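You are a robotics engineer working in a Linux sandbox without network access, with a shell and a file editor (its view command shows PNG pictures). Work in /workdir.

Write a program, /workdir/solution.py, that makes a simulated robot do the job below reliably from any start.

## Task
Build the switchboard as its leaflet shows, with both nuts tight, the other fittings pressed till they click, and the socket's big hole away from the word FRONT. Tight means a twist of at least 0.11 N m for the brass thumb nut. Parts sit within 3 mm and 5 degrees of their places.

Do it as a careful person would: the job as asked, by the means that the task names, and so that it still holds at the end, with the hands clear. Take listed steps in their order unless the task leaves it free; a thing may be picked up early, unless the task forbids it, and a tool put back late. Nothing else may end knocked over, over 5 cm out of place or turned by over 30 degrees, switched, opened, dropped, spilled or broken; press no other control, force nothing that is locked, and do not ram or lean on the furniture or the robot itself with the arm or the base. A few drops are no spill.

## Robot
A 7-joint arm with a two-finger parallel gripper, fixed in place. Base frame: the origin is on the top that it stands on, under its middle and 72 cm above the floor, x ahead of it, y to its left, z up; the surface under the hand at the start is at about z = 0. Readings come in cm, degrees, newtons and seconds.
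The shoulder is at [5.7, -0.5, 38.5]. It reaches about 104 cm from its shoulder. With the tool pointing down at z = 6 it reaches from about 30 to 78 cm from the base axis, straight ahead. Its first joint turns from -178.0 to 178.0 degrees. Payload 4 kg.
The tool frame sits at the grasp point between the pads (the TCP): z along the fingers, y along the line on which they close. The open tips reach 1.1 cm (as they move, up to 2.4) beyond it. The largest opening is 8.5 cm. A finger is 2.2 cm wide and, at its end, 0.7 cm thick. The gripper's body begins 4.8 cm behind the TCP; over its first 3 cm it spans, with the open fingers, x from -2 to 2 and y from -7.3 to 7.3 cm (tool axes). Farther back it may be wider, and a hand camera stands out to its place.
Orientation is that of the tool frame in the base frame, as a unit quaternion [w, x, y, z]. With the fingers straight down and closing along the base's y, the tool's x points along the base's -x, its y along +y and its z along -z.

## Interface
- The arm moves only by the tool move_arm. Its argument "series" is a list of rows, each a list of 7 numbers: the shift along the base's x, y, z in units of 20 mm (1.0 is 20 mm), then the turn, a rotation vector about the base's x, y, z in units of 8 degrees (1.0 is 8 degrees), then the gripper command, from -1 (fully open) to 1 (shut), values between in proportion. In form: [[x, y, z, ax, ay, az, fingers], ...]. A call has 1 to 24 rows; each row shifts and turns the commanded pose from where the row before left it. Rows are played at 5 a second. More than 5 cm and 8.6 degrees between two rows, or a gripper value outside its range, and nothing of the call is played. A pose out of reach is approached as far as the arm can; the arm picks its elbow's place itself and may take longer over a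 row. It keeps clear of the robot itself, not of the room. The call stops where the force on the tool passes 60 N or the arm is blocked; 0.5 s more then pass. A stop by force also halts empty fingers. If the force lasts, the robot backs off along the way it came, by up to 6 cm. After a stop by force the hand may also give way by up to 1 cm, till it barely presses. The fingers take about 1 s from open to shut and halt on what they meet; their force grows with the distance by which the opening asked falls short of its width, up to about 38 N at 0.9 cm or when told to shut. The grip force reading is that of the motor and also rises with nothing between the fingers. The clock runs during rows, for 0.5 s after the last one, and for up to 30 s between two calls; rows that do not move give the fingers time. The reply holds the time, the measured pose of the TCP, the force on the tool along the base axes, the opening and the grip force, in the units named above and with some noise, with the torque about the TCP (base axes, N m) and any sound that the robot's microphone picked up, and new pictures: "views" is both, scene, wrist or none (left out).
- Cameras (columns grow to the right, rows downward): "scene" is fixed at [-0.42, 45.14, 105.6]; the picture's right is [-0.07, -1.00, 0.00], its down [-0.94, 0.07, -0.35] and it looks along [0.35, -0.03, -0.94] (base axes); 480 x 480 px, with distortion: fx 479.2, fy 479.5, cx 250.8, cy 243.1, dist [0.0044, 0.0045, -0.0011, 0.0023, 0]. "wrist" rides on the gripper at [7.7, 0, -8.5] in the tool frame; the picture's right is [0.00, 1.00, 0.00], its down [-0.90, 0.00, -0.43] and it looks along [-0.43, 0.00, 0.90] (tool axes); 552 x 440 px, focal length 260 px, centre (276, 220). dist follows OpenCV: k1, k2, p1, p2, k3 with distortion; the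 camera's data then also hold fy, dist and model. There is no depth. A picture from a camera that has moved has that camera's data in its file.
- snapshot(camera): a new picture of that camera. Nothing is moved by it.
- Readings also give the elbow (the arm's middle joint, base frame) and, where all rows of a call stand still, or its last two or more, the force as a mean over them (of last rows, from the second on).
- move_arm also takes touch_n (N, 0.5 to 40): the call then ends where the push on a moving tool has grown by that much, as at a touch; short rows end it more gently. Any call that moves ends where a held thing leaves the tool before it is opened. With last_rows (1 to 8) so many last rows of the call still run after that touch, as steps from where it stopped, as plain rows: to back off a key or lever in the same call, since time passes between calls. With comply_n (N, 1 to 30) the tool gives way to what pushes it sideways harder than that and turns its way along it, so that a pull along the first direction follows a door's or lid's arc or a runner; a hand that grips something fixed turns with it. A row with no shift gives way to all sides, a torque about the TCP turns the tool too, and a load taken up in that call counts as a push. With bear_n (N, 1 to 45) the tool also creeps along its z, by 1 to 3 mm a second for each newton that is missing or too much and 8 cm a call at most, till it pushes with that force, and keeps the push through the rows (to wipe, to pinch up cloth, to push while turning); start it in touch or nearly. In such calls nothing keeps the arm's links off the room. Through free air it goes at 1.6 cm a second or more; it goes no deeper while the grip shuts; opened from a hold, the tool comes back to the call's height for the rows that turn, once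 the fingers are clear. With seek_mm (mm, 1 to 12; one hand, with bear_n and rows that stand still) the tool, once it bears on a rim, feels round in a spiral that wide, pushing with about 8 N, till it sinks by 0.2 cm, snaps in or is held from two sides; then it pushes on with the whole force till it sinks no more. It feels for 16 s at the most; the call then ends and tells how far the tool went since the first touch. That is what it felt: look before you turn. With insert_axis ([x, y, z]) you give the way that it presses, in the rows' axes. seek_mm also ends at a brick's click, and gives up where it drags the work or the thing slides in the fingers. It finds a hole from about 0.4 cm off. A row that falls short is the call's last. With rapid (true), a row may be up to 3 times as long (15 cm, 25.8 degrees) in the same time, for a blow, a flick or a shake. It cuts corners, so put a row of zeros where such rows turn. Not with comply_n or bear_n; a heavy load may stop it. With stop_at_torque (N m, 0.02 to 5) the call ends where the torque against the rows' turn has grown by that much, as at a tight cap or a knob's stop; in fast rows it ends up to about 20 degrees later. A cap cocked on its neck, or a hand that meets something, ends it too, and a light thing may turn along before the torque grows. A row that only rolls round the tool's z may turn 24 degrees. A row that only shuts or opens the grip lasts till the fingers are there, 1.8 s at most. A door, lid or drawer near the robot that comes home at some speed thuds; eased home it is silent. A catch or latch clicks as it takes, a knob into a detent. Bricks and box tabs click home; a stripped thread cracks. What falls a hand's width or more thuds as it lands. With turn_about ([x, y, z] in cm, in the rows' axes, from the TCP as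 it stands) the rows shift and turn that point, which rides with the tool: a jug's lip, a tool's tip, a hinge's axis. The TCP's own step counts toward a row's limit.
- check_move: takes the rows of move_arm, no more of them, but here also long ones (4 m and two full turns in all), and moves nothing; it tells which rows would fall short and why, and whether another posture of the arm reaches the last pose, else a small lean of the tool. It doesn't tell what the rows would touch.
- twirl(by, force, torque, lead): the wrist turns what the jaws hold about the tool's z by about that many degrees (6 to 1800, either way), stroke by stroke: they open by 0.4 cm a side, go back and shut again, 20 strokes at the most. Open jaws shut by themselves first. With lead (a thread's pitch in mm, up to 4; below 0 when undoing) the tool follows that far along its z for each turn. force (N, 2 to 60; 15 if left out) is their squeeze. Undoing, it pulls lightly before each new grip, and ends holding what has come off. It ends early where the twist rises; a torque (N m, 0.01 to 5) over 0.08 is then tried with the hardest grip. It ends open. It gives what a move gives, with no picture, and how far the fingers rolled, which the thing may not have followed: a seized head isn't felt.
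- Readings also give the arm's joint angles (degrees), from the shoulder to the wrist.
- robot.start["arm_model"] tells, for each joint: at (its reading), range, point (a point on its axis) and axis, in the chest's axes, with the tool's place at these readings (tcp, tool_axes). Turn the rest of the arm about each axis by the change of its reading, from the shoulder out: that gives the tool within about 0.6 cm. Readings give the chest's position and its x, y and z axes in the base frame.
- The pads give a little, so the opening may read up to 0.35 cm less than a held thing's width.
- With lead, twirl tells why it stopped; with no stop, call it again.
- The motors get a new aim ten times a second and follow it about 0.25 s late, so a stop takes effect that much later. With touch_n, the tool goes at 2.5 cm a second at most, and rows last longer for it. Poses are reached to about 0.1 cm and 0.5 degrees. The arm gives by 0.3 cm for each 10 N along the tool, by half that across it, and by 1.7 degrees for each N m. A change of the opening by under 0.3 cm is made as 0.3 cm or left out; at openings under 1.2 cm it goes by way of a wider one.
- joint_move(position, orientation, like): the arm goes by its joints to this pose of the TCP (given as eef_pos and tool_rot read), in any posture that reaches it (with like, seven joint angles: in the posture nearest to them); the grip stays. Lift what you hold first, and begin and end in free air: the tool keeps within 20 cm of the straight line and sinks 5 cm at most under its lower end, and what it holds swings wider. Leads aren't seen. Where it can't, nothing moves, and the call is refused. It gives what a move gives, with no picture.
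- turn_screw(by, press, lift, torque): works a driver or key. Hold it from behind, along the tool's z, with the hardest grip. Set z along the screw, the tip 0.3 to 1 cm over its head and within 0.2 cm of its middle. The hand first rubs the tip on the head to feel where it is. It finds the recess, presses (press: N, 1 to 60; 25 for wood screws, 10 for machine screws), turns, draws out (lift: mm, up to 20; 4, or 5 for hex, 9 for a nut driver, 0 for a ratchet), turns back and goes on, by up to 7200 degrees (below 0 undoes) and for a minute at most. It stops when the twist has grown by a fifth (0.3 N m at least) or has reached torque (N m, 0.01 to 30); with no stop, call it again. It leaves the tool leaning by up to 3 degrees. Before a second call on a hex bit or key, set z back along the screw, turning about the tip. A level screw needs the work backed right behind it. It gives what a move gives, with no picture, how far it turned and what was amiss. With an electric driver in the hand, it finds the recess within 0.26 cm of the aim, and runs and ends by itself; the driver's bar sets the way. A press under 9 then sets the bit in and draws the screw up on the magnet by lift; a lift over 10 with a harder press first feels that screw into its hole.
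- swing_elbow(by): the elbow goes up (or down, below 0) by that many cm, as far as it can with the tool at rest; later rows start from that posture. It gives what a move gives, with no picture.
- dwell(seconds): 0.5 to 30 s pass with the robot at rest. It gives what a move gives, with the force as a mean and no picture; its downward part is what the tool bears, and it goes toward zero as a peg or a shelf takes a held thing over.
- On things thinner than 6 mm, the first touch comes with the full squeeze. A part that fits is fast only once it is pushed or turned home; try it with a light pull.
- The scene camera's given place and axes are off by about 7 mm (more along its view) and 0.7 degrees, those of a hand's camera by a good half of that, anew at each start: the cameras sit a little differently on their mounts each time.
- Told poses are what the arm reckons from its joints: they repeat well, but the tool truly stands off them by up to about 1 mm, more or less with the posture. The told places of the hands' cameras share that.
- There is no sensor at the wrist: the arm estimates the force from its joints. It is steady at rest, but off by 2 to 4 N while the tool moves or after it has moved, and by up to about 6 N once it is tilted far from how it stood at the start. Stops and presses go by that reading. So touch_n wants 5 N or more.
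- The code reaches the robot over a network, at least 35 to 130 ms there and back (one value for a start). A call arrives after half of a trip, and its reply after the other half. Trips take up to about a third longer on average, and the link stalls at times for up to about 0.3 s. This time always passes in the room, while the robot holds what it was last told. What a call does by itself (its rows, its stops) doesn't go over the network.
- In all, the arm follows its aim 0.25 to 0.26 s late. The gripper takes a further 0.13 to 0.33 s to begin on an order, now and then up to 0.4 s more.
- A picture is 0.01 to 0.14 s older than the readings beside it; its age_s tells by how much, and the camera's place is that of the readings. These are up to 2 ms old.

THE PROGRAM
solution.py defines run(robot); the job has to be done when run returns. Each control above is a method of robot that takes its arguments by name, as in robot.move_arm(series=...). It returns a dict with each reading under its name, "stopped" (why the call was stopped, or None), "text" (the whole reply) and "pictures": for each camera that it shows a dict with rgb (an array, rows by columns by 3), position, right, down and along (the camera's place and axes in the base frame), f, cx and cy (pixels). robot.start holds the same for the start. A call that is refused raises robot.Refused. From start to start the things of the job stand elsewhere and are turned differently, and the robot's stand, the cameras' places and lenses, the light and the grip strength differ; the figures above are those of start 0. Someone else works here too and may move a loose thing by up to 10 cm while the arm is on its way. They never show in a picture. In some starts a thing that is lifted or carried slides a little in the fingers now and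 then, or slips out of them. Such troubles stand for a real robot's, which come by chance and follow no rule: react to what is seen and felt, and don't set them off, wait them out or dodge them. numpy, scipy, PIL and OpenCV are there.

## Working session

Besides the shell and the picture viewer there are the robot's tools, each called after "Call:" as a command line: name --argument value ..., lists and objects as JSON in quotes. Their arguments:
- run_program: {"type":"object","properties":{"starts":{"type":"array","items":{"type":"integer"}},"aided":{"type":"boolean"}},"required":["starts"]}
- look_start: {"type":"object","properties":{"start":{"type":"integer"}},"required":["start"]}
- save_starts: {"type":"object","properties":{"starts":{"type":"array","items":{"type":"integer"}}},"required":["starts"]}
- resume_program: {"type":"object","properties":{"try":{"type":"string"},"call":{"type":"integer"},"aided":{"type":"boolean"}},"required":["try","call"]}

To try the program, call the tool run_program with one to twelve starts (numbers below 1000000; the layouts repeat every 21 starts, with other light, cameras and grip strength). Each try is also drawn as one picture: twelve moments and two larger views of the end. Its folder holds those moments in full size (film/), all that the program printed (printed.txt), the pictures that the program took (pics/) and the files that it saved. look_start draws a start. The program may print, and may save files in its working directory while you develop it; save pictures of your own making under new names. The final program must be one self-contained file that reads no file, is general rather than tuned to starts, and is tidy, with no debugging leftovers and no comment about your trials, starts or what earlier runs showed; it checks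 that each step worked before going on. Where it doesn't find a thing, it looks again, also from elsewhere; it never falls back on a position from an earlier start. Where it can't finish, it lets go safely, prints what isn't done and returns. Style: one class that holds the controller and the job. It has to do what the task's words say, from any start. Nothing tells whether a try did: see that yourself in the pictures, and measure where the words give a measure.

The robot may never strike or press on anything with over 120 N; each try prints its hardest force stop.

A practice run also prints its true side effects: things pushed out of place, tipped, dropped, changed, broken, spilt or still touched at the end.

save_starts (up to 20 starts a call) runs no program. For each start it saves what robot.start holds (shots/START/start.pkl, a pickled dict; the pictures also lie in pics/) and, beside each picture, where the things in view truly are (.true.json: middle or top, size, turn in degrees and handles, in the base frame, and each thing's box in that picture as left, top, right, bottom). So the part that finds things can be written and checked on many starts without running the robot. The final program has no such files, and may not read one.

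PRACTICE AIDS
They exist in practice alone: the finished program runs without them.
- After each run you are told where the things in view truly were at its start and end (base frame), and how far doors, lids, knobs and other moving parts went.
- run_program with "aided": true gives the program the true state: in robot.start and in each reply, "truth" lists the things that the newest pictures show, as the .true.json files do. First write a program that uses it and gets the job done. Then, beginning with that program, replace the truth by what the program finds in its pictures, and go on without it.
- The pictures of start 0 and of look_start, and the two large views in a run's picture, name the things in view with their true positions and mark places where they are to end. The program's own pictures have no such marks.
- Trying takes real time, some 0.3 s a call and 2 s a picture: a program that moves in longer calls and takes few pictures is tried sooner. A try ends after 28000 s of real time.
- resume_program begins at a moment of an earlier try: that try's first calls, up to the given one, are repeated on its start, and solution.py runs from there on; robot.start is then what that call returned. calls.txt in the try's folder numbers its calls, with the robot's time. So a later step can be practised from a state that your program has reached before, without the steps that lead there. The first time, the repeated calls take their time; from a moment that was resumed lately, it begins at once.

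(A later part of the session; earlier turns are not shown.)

Call:
run_program --starts '[207,223,224,225,226,227,228,229,230,231,232]' --aided false

```text
start 207: the program ran to its end; ended at 1219 s after 425 calls; force stops 0; side effects: none; picture: runs/049_start207/film.png
truly, at the start (base frame, cm): switchboard base middle [25.5, 38.4, 3.7], turned -88.0 degrees; grid frame middle [11.7, 35.4, 0.4], turned -82.0 degrees; terminal block middle [23.4, 79.2, 0.8], turned 104.0 degrees; brass thumb nut middle [13.6, 63.5, 0.5], turned -75.0 degrees; brass thumb nut middle [14.5, 15.7, 0.5], turned -112.0 degrees; rocker module middle [36.2, 55.6, 1.1], turned 144.0 degrees; rocker module middle [37.5, 64.7, 1.1], turned 100.0 degrees; rocker module middle [41.4, 14.1, 1.1], turned 27.0 degrees; fan regulator module middle [11.3, 56.2, 2.3], turned -145.0 degrees; red indicator module middle [30.2, 10.7, 1.1], turned 27.0 degrees; socket module middle [36.4, 81.3, 1.8], turned -23.0 degrees; black charger module middle [30.7, 67.1, 1.1], turned -154.0 degrees; cover plate middle [36.1, 33.0, 0.7], turned -94.0 degrees; regulator knob middle [26.2, 60.1, 0.8], turned -39.0 degrees; switchboard leaflet middle [51.9, 42.0, 13.3], turned -90.0 degrees
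truly, at the end (base frame, cm): switchboard base middle [25.4, 38.4, 3.7], turned -88.0 degrees; grid frame middle [25.4, 38.4, 6.0], turned -88.0 degrees; rocker module middle [25.0, 47.8, 6.2], turned 92.0 degrees; rocker module middle [25.1, 45.4, 6.2], turned -88.0 degrees; rocker module middle [25.2, 43.1, 6.2], turned -88.0 degrees; fan regulator module middle [25.3, 39.6, 6.5], turned -88.0 degrees; red indicator module middle [25.5, 36.0, 6.1], turned -88.0 degrees; socket module middle [25.6, 32.5, 6.0], turned -88.0 degrees; black charger module middle [25.7, 29.0, 6.0], turned -88.0 degrees; cover plate middle [25.4, 38.4, 7.1], turned -88.0 degrees; regulator knob middle [25.3, 39.6, 8.6], turned -66.0 degrees; switchboard leaflet middle [51.9, 42.0, 13.3], turned -90.0 degrees; steel thumb nut middle [23.8, 3.5, 0.5], turned -90.0 degrees; steel thumb nut middle [29.8, 3.5, 0.5], turned -90.0 degrees
The switchboard is built.

start 223: the program ran to its end; ended at 1115 s after 387 calls; force stops 0; side effects: none; picture: runs/049_start223/film.png
truly, at the start (base frame, cm): switchboard base middle [27.8, 32.0, 3.7], turned -82.0 degrees; grid frame middle [8.1, 41.2, 0.4], turned 53.0 degrees; terminal block middle [40.9, 63.1, 0.8], turned 12.0 degrees; brass thumb nut middle [25.7, 52.1, 0.5], turned -108.0 degrees; brass thumb nut middle [16.1, 18.7, 0.5], turned -57.0 degrees; rocker module middle [23.9, 58.2, 1.1], turned 28.0 degrees; rocker module middle [31.3, 54.4, 1.1], turned -85.0 degrees; rocker module middle [48.6, 7.3, 1.1], turned -121.0 degrees; fan regulator module middle [40.1, 50.9, 2.3], turned -107.0 degrees; red indicator module middle [32.9, 4.8, 1.1], turned 113.0 degrees; socket module middle [20.3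, 69.9, 1.8], turned 101.0 degrees; black charger module middle [25.1, 76.7, 1.1], turned 1.0 degrees; cover plate middle [40.3, 31.5, 0.7], turned -88.0 degrees; regulator knob middle [51.1, 69.1, 0.8], turned 124.0 degrees
truly, at the end (base frame, cm): switchboard base middle [27.7, 32.1, 3.7], turned -82.0 degrees; grid frame middle [27.7, 32.0, 6.0], turned -82.0 degrees; rocker module middle [27.0, 36.7, 6.2], turned -82.0 degrees; rocker module middle [26.7, 39.0, 6.2], turned -82.0 degrees; rocker module middle [26.4, 41.4, 6.2], turned -82.0 degrees; fan regulator module middle [27.5, 33.2, 6.5], turned -82.0 degrees; red indicator module middle [28.0, 29.7, 6.1], turned -82.0 degrees; socket module middle [28.5, 26.2, 6.0], turned -82.0 degrees; black charger module middle [29.0, 22.7, 6.0], turned -82.0 degrees; cover plate middle [27.7, 32.0, 7.1], turned -82.0 degrees; regulator knob middle [27.5, 33.2, 8.6], turned 77.0 degrees; switchboard leaflet middle [56.3, 38.0, 13.3], turned -88.0 degrees
The switchboard is built.

start 224: the program ran to its end; ended at 1109 s after 377 calls; force stops 0; side effects: none; picture: runs/049_start224/film.png
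truly, at the start (base frame, cm): switchboard base middle [26.2, 39.7, 3.7], turned -90.0 degrees; grid frame middle [16.6, 36.2, 0.4], turned -87.0 degrees; terminal block middle [18.4, 65.6, 0.8], turned 55.0 degrees; brass thumb nut middle [18.7, 55.8, 0.5], turned 6.0 degrees; brass thumb nut middle [27.9, 20.3, 0.5], turned 123.0 degrees; rocker module middle [1.6, 52.5, 1.1], turned -5.0 degrees; rocker module middle [2.3, 67.0, 1.1], turned 129.0 degrees; rocker module middle [5.2, 26.9, 1.1], turned 172.0 degrees; fan regulator module middle [30.6, 76.7, 2.3], turned -132.0 degrees; red indicator module middle [32.5, 11.9, 1.1], turned 147.0 degrees; socket module middle [36.3, 56.8, 1.8], turned 67.0 degrees; black charger module middle [29.4, 65.3, 1.1], turned 77.0 degrees; cover plate middle [35.9, 35.5, 0.7], turned -90.0 degrees; regulator knob middle [46.8, 68.5, 0.8], turned 61.0 degrees
truly, at the end (base frame, cm): switchboard base middle [26.1, 39.7, 3.7], turned -89.0 degrees; grid frame middle [26.1, 39.7, 6.0], turned -89.0 degrees; rocker module middle [26.0, 46.7, 6.2], turned 91.0 degrees; rocker module middle [26.0, 44.4, 6.2], turned 90.0 degrees; rocker module middle [26.0, 49.1, 6.2], turned -89.0 degrees; fan regulator module middle [26.1, 40.9, 6.5], turned -89.0 degrees; red indicator module middle [26.1, 37.4, 6.1], turned -90.0 degrees; socket module middle [26.1, 33.8, 6.0], turned -89.0 degrees; black charger module middle [26.2, 30.3, 6.0], turned -90.0 degrees; cover plate middle [26.1, 39.7, 7.1], turned -89.0 degrees; regulator knob middle [26.1, 40.9, 8.6], turned 92.0 degrees; switchboard leaflet middle [51.5, 40.9, 13.3], turned -93.0 degrees; steel thumb nut middle [23.8, 3.5, 0.5], turned -90.0 degrees; steel thumb nut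 middle [29.8, 3.5, 0.5], turned -90.0 degrees
Setback: there is no place to set the rocker down.
The switchboard is built.

start 225: the program ran to its end; ended at 1168 s after 422 calls; force stops 0; side effects: none; picture: runs/049_start225/film.png
truly, at the start (base frame, cm): switchboard base middle [31.1, 37.4, 3.7], turned -89.0 degrees; grid frame middle [17.5, 41.7, 0.4], turned -96.0 degrees; terminal block middle [38.1, 68.0, 0.8], turned -56.0 degrees; brass thumb nut middle [17.6, 61.8, 0.5], turned -116.0 degrees; brass thumb nut middle [20.0, 23.5, 0.5], turned 90.0 degrees; rocker module middle [40.5, 59.1, 1.1], turned 160.0 degrees; rocker module middle [24.1, 67.1, 1.1], turned 143.0 degrees; rocker module middle [44.9, 11.0, 1.1], turned 177.0 degrees; fan regulator module middle [35.4, 77.1, 2.3], turned -24.0 degrees; red indicator module middle [35.3, 14.0, 1.1], turned 16.0 degrees; socket module middle [18.2, 75.2, 1.8], turned 83.0 degrees; black charger module middle [43.5, 81.7, 1.1], turned 127.0 degrees; cover plate middle [40.8, 40.0, 0.7], turned -90.0 degrees; regulator knob middle [34.2, 57.8, 0.8], turned 11.0 degrees; switchboard leaflet middle [57.0, 46.3, 13.3], turned -92.0 degrees; steel thumb nut middle [34.8, 8.5, 0.5], turned -90.0 degrees
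truly, at the end (base frame, cm): switchboard base middle [31.1, 37.5, 3.7], turned -89.0 degrees; grid frame middle [31.1, 37.5, 6.0], turned -89.0 degrees; rocker module middle [30.9, 44.6, 6.2], turned -89.0 degrees; rocker module middle [31.0, 42.2, 6.2], turned 91.0 degrees; rocker module middle [30.9, 46.9, 6.2], turned 91.0 degrees; fan regulator module middle [31.1, 38.7, 6.5], turned -89.0 degrees; red indicator module middle [31.1, 35.2, 6.1], turned -89.0 degrees; socket module middle [31.2, 31.7, 6.0], turned -89.0 degrees; black charger module middle [31.3, 28.1, 6.0], turned 91.0 degrees; cover plate middle [31.1, 37.5, 7.1], turned -89.0 degrees; regulator knob middle [31.1, 38.7, 8.6], turned -18.0 degrees; switchboard leaflet middle [57.0, 46.3, 13.3], turned -92.0 degrees; steel thumb nut middle [28.8, 8.5, 0.5], turned -90.0 degrees; steel thumb nut middle [34.8, 8.5, 0.5], turned -90.0 degrees; shaft sleeve middle [30.8, 2.5, 1.7], turned -90.0 degrees; dust washer middle [22.3, 3.5, 0.6], turned -90.0 degrees
Setback: the rocker slipped out of the fingers.
The switchboard is built.

start 226: the program ran to its end; ended at 1149 s after 403 calls; force stops 0; side effects: none; picture: runs/049_start226/film.png
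truly, at the start (base frame, cm): switchboard base middle [30.5, 44.1, 3.7], turned -94.0 degrees; grid frame middle [20.0, 47.2, 0.4], turned -87.0 degrees; terminal block middle [40.8, 74.5, 0.8], turned 43.0 degrees; brass thumb nut middle [12.0, 61.3, 0.5], turned -107.0 degrees; brass thumb nut middle [11.1, 30.8, 0.5], turned -56.0 degrees; rocker module middle [29.9, 85.4, 1.1], turned -32.0 degrees; rocker module middle [13.6, 70.2, 1.1], turned 175.0 degrees; rocker module middle [35.5, 22.5, 1.1], turned -21.0 degrees; fan regulator module middle [40.6, 83.4, 2.3], turned 179.0 degrees; red indicator module middle [50.6, 27.2, 1.1], turned 163.0 degrees; socket module middle [7.1, 48.5, 1.8], turned 53.0 degrees; black charger module middle [20.2, 76.7, 1.1], turned -4.0 degrees; cover plate middle [40.8, 44.5, 0.7], turned -92.0 degrees; regulator knob middle [39.5, 62.6, 0.8], turned 34.0 degrees
truly, at the end (base frame, cm): switchboard base middle [30.5, 44.2, 3.7], turned -94.0 degrees; grid frame middle [30.5, 44.1, 6.0], turned -94.0 degrees; rocker module middle [30.9, 48.8, 6.2], turned -94.0 degrees; rocker module middle [31.0, 51.2, 6.2], turned -94.0 degrees; rocker module middle [31.2, 53.5, 6.2], turned -94.0 degrees; fan regulator module middle [30.6, 45.3, 6.5], turned -94.0 degrees; red indicator module middle [30.3, 41.8, 6.1], turned -94.0 degrees; socket module middle [30.1, 38.3, 6.0], turned -94.0 degrees; black charger module middle [29.8, 34.7, 6.0], turned -94.0 degrees; cover plate middle [30.5, 44.1, 7.1], turned -94.0 degrees; regulator knob middle [30.6, 45.3, 8.6], turned 28.0 degrees; steel thumb nut middle [28.8, 13.5, 0.5], turned -90.0 degrees; steel thumb nut middle [34.8, 13.5, 0.5], turned -90.0 degrees; shaft sleeve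 middle [30.8, 7.5, 1.7], turned -90.0 degrees; dust washer middle [22.3, 8.5, 0.6], turned -90.0 degrees; ball top middle [38.8, 7.8, 1.6], turned -90.0 degrees
The switchboard is built.

start 227: the program ran to its end; ended at 1063 s after 386 calls; force stops 0; side effects: none; picture: runs/049_start227/film.png
truly, at the start (base frame, cm): switchboard base middle [30.9, -26.9, 3.7], turned -180.0 degrees; grid frame middle [26.6, -13.2, 0.4], turned 176.0 degrees; terminal block middle [54.1, -37.1, 0.8], turned -94.0 degrees; brass thumb nut middle [46.6, -12.7, 0.5], turned -56.0 degrees; rocker module middle [74.1, -30.9, 1.1], turned -40.0 degrees; rocker module middle [61.4, -15.5, 1.1], turned 10.0 degrees; rocker module middle [7.0, -47.6, 1.1], turned 123.0 degrees; fan regulator module middle [65.3, -29.2, 2.3], turned -97.0 degrees; socket module middle [66.8, -40.7, 1.8], turned 125.0 degrees; black charger module middle [57.6, -27.5, 1.1], turned 75.0 degrees; cover plate middle [31.9, -37.3, 0.7], turned -179.0 degrees; regulator knob middle [50.8, -27.5, 0.8], turned 143.0 degrees
truly, at the end (base frame, cm): switchboard base middle [30.9, -27.0, 3.7], turned 180.0 degrees; grid frame middle [30.9, -27.0, 6.0], turned 180.0 degrees; rocker module middle [35.6, -27.1, 6.2], turned 179.0 degrees; rocker module middle [37.9, -27.1, 6.2], turned -1.0 degrees; rocker module middle [40.3, -27.1, 6.2], turned 180.0 degrees; fan regulator module middle [32.1, -27.0, 6.5], turned 180.0 degrees; red indicator module middle [28.5, -27.0, 6.1], turned -1.0 degrees; socket module middle [25.0, -27.0, 6.0], turned 180.0 degrees; black charger module middle [21.5, -27.0, 6.0], turned 180.0 degrees; cover plate middle [30.9, -27.0, 7.1],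 turned 180.0 degrees; regulator knob middle [32.1, -27.0, 8.6], turned 112.0 degrees; switchboard leaflet middle [39.0, -52.3, 13.3], turned -179.0 degrees
The switchboard is built.

start 228: the program ran to its end; ended at 1192 s after 457 calls; force stops 0; side effects: none; picture: runs/049_start228/film.png
truly, at the start (base frame, cm): switchboard base middle [25.5, 38.4, 3.7], turned -88.0 degrees; grid frame middle [11.7, 35.4, 0.4], turned -82.0 degrees; terminal block middle [23.4, 79.2, 0.8], turned 104.0 degrees; brass thumb nut middle [13.6, 63.5, 0.5], turned -75.0 degrees; brass thumb nut middle [14.5, 15.7, 0.5], turned -112.0 degrees; rocker module middle [36.2, 55.6, 1.1], turned 144.0 degrees; rocker module middle [37.5, 64.7, 1.1], turned 100.0 degrees; rocker module middle [41.4, 14.1, 1.1], turned 27.0 degrees; fan regulator module middle [11.3, 56.2, 2.3], turned -145.0 degrees; red indicator module middle [30.2, 10.7, 1.1], turned 27.0 degrees; socket module middle [36.4, 81.3, 1.8], turned -23.0 degrees; black charger module middle [30.7, 67.1, 1.1], turned -154.0 degrees; cover plate middle [36.1, 33.0, 0.7], turned -94.0 degrees; regulator knob middle [26.2, 60.1, 0.8], turned -39.0 degrees; switchboard leaflet middle [51.9, 42.0, 13.3], turned -90.0 degrees; steel thumb nut middle [29.8, 3.5, 0.5], turned -90.0 degrees
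truly, at the end (base frame, cm): switchboard base middle [25.4, 38.4, 3.7], turned -88.0 degrees; grid frame middle [25.4, 38.4, 6.0], turned -88.0 degrees; rocker module middle [25.1, 45.4, 6.2], turned -87.0 degrees; rocker module middle [25.2, 43.1, 6.2], turned -87.0 degrees; rocker module middle [25.0, 47.8, 6.2], turned -87.0 degrees; fan regulator module middle [25.4, 39.5, 6.5], turned -87.0 degrees; red indicator module middle [25.5, 36.0, 6.1], turned -88.0 degrees; socket module middle [25.7, 32.5, 6.0], turned -87.0 degrees; black charger module middle [25.8, 29.0, 6.0], turned -88.0 degrees; cover plate middle [25.4, 38.4, 7.1], turned -88.0 degrees; regulator knob middle [25.4, 39.5, 8.6], turned -66.0 degrees; switchboard leaflet middle [51.9, 42.0, 13.3], turned -90.0 degrees; steel thumb nut middle [23.8, 3.5, 0.5], turned -90.0 degrees; steel thumb nut middle [29.8, 3.5, 0.5], turned -90.0 degrees
The switchboard is built.

start 229: the program ran to its end; ended at 2804 s after 976 calls; force stops 0; side effects: none; picture: runs/049_start229/film.png
truly, at the start (base frame, cm): switchboard base middle [30.3, 35.0, 3.7], turned -90.0 degrees; grid frame middle [8.6, 40.4, 0.4], turned 94.0 degrees; terminal block middle [42.3, 76.3, 0.8], turned -31.0 degrees; brass thumb nut middle [20.3, 42.5, 0.5], turned 108.0 degrees; brass thumb nut middle [19.4, 20.9, 0.5], turned 139.0 degrees; rocker module middle [7.0, 60.0, 1.1], turned 30.0 degrees; rocker module middle [18.0, 51.1, 1.1], turned -23.0 degrees; rocker module middle [28.5, 9.6, 1.1], turned 54.0 degrees; fan regulator module middle [51.0, 72.9, 2.3], turned -165.0 degrees; red indicator module middle [35.8, 12.0, 1.1], turned 11.0 degrees; socket module middle [39.4,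 53.6, 1.8], turned 128.0 degrees; black charger module middle [23.7, 60.9, 1.1], turned -25.0 degrees; cover plate middle [39.3, 32.6, 0.7], turned 91.0 degrees; regulator knob middle [19.6, 36.4, 0.8], turned 95.0 degrees
truly, at the end (base frame, cm): switchboard base middle [30.3, 35.0, 3.7], turned -90.0 degrees; grid frame middle [30.3, 35.0, 6.0], turned -90.0 degrees; brass thumb nut middle [30.4, 47.4, 6.8], turned 63.0 degrees; brass thumb nut middle [30.2, 22.6, 6.8], turned 84.0 degrees; rocker module middle [30.3, 39.7, 6.2], turned -90.0 degrees; rocker module middle [30.3, 42.1, 6.2], turned -90.0 degrees; rocker module middle [30.3, 44.4, 6.2], turned -90.0 degrees; fan regulator module middle [30.2, 36.2, 6.5], turned -90.0 degrees; red indicator module middle [30.3, 32.7, 6.1], turned -90.0 degrees; socket module middle [30.3, 29.2, 6.0], turned -90.0 degrees; black charger module middle [30.3, 25.6, 6.0], turned -90.0 degrees; cover plate middle [48.5, 33.0, 2.8], turned 91.0 degrees; regulator knob middle [19.6, 36.4, 0.8], turned 95.0 degrees; switchboard leaflet middle [57.5, 46.1, 13.3], turned -89.0 degrees; steel thumb nut middle [28.8, 3.5, 0.5], turned -90.0 degrees; steel thumb nut middle [34.8, 3.5, 0.5], turned -90.0 degrees
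Setback: the cover slipped out of the fingers.
Setback: the cover is not in sight.
Setback: the cover is not in sight.
Setback: the cover is not in sight.
Setback: the cover is not in sight.
Setback: the cover is not in sight.
Setback: the cover is not in sight.
Setback: the cover is not in sight.
Not fitted: cover, knob.

start 230: the program ran to its end; ended at 1144 s after 379 calls; force stops 0; side effects: none; picture: runs/049_start230/film.png
truly, at the start (base frame, cm): switchboard base middle [28.8, 27.5, 3.7], turned -90.0 degrees; grid frame middle [20.3, 25.0, 0.4], turned -90.0 degrees; terminal block middle [24.5, 51.8, 0.8], turned -86.0 degrees; brass thumb nut middle [32.8, 2.4, 0.5], turned -102.0 degrees; rocker module middle [42.3, 63.0, 1.1], turned 87.0 degrees; rocker module middle [31.5, 54.7, 1.1], turned 59.0 degrees; rocker module middle [13.6, 31.5, 1.1], turned 167.0 degrees; red indicator module middle [53.1, 0.6, 1.1], turned -1.0 degrees; socket module middle [51.7, 61.6, 1.8], turned 122.0 degrees; black charger module middle [26.5, 69.5, 1.1], turned 81.0 degrees; cover plate middle [40.3, 24.6, 0.7], turned -89.0 degrees; regulator knob middle [41.1, 53.1, 0.8], turned -53.0 degrees; switchboard leaflet middle [56.5, 31.7, 13.3], turned -86.0 degrees; steel thumb nut middle [34.8, -6.5, 0.5], turned -90.0 degrees; ball top middle [38.8, -12.2, 1.6], turned -90.0 degrees; steel thumb nut middle [28.8, -6.5, 0.5], turned -90.0 degrees
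truly, at the end (base frame, cm): switchboard base middle [28.8, 27.5, 3.7], turned -90.0 degrees; grid frame middle [28.7, 27.4, 6.0], turned -90.0 degrees; rocker module middle [28.7, 32.1, 6.2], turned 90.0 degrees; rocker module middle [28.7, 34.5, 6.2], turned 90.0 degrees; rocker module middle [28.7, 36.8, 6.2], turned -90.0 degrees; fan regulator module middle [28.7, 28.6, 6.5], turned 90.0 degrees; red indicator module middle [28.7, 25.1, 6.1], turned -90.0 degrees; socket module middle [28.8, 21.5, 6.0], turned -89.0 degrees; black charger module middle [28.8, 18.0, 6.0], turned 90.0 degrees; cover plate middle [28.7, 27.4, 7.1], turned -90.0 degrees; regulator knob middle [28.7, 28.6, 8.6], turned -62.0 degrees; switchboard leaflet middle [56.5, 31.7, 13.3], turned -86.0 degrees
Setback: the rocker slipped out of the fingers.
The switchboard is built.

start 231: the program ran to its end; ended at 1147 s after 385 calls; force stops 0; side effects: none; picture: runs/049_start231/film.png
truly, at the start (base frame, cm): switchboard base middle [29.6, 35.3, 3.7], turned -88.0 degrees; grid frame middle [20.1, 32.2, 0.4], turned -90.0 degrees; terminal block middle [27.1, 70.2, 0.8], turned -75.0 degrees; brass thumb nut middle [36.0, 64.8, 0.5], turned -4.0 degrees; rocker module middle [21.6, 56.6, 1.1], turned -92.0 degrees; rocker module middle [52.7, 77.3, 1.1], turned -58.0 degrees; rocker module middle [38.2, 12.5, 1.1], turned -80.0 degrees; fan regulator module middle [12.4, 49.5, 2.3], turned 51.0 degrees; red indicator module middle [52.8, 8.8, 1.1], turned 133.0 degrees; socket module middle [23.9, 79.8, 1.8], turned 77.0 degrees; black charger module middle [39.7, 59.4, 1.1], turned 55.0 degrees; cover plate middle [40.1, 31.5, 0.7], turned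 -90.0 degrees; regulator knob middle [12.2, 35.5, 0.8], turned -139.0 degrees; switchboard leaflet middle [57.0, 45.8, 13.3], turned -88.0 degrees; steel thumb nut middle [34.8, 3.5, 0.5], turned -90.0 degrees; steel thumb nut middle [28.8, 3.5, 0.5], turned -90.0 degrees
truly, at the end (base frame, cm): switchboard base middle [29.5, 35.0, 3.7], turned -91.0 degrees; grid frame middle [29.5, 35.0, 6.0], turned -91.0 degrees; rocker module middle [29.6, 42.1, 6.2], turned -91.0 degrees; rocker module middle [29.6, 39.7, 6.2], turned 89.0 degrees; rocker module middle [29.7, 44.4, 6.2], turned -91.0 degrees; fan regulator module middle [29.6, 36.2, 6.5], turned 89.0 degrees; red indicator module middle [29.5, 32.7, 6.1], turned -91.0 degrees; socket module middle [29.5, 29.2, 6.0], turned -91.0 degrees; black charger module middle [29.4, 25.6, 6.0], turned -91.0 degrees; cover plate middle [29.5, 35.0, 7.1], turned -90.0 degrees; regulator knob middle [29.6, 36.2, 8.6], turned -169.0 degrees; switchboard leaflet middle [57.0, 45.8, 13.3], turned -88.0 degrees; steel thumb nut middle [28.8, 3.5, 0.5], turned -90.0 degrees; steel thumb nut middle [34.8, 3.5, 0.5], turned -90.0 degrees
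The switchboard is built.

start 232: the program ran to its end; ended at 1058 s after 380 calls; force stops 0; side effects: none; picture: runs/049_start232/film.png
truly, at the start (base frame, cm): switchboard base middle [31.2, 30.1, 3.7], turned -88.0 degrees; grid frame middle [18.8, 30.1, 0.4], turned -99.0 degrees; terminal block middle [35.2, 50.9, 0.8], turned -46.0 degrees; brass thumb nut middle [19.1, 47.8, 0.5], turned 103.0 degrees; brass thumb nut middle [13.4, 12.1, 0.5], turned -64.0 degrees; rocker module middle [14.1, 62.2, 1.1], turned 131.0 degrees; rocker module middle [26.2, 50.7, 1.1], turned -45.0 degrees; rocker module middle [23.5, 6.4, 1.1], turned 26.0 degrees; fan regulator module middle [44.6, 68.6, 2.3], turned 3.0 degrees; red indicator module middle [44.3, 10.2, 1.1], turned 114.0 degrees; socket module middle [28.2, 60.4, 1.8], turned -177.0 degrees; black charger module middle [17.1, 71.0, 1.1], turned -7.0 degrees; cover plate middle [40.8, 30.0, 0.7], turned -90.0 degrees; regulator knob middle [31.4, 77.4, 0.8], turned -52.0 degrees; steel thumb nut middle [34.8, -1.5, 0.5], turned -90.0 degrees; ball top middle [38.8, -7.2, 1.6], turned -90.0 degrees
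truly, at the end (base frame, cm): switchboard base middle [31.1, 30.2, 3.7], turned -88.0 degrees; grid frame middle [31.2, 30.2, 6.0], turned -88.0 degrees; rocker module middle [31.0, 34.9, 6.2], turned 92.0 degrees; rocker module middle [30.9, 37.3, 6.2], turned -88.0 degrees; rocker module middle [30.8, 39.6, 6.2], turned 92.0 degrees; fan regulator module middle [31.1, 31.4, 6.5], turned 92.0 degrees; red indicator module middle [31.3, 27.9, 6.1], turned -87.0 degrees; socket module middle [31.4, 24.3, 6.0], turned -88.0 degrees; black charger module middle [31.6, 20.8, 6.0], turned -88.0 degrees; cover plate middle [31.2, 30.2, 7.1], turned -87.0 degrees; regulator knob middle [31.1, 31.4, 8.6], turned -86.0 degrees; switchboard leaflet middle [56.0, 37.2, 13.3], turned -91.0 degrees; steel thumb nut middle [34.8, -1.5, 0.5], turned -90.0 degrees; steel thumb nut middle [28.8, -1.5, 0.5], turned -90.0 degrees
The switchboard is built.
```

```bash
cd /workdir && cmp solution.py sol_049.py && echo same && python3 -m py_compile solution.py && echo compiles
```

```text
same
compiles
```

View /workdir/runs/049_start229/film.png

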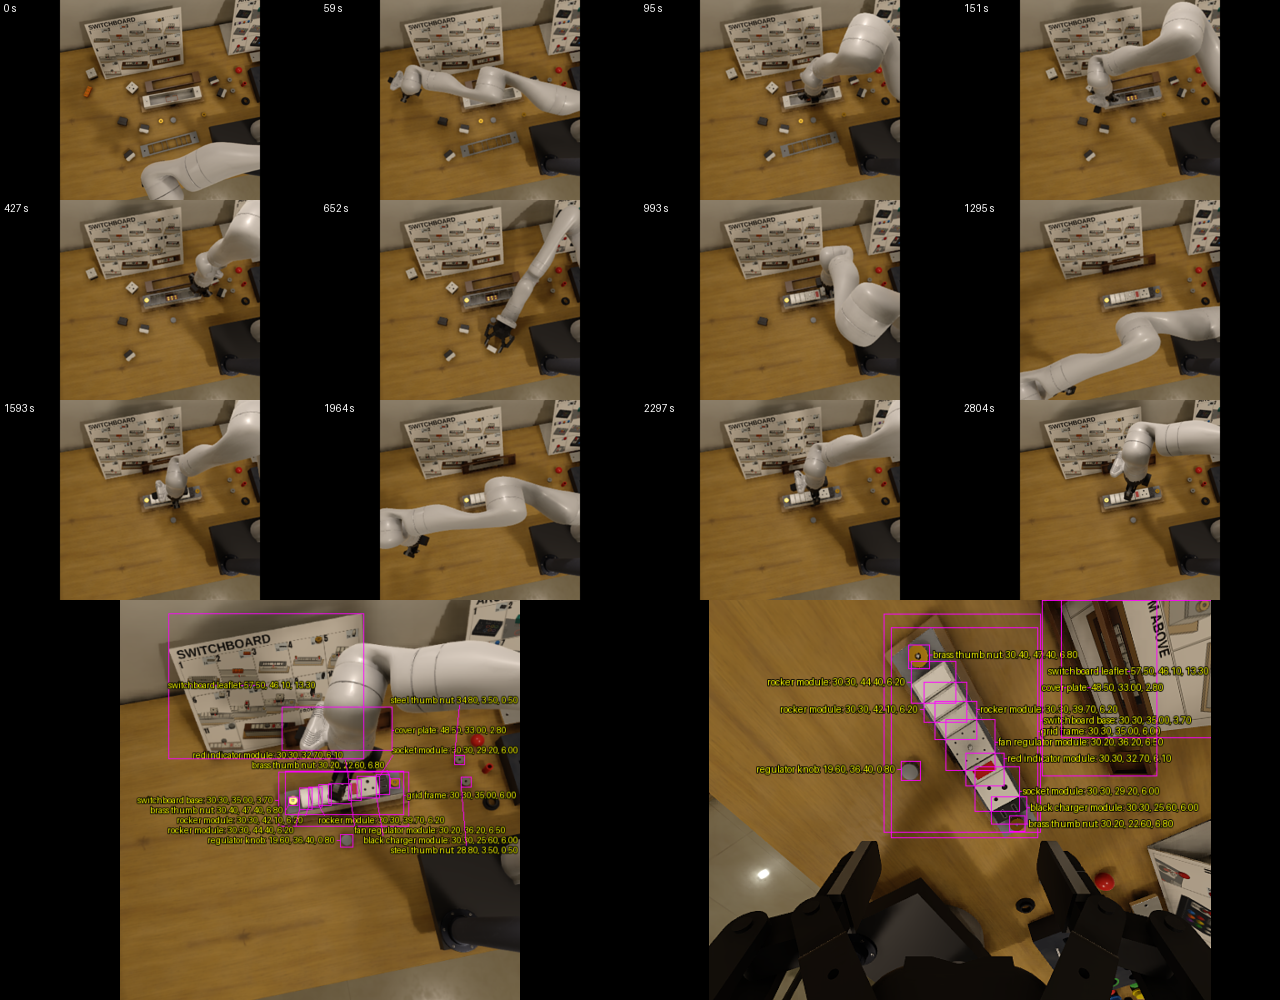

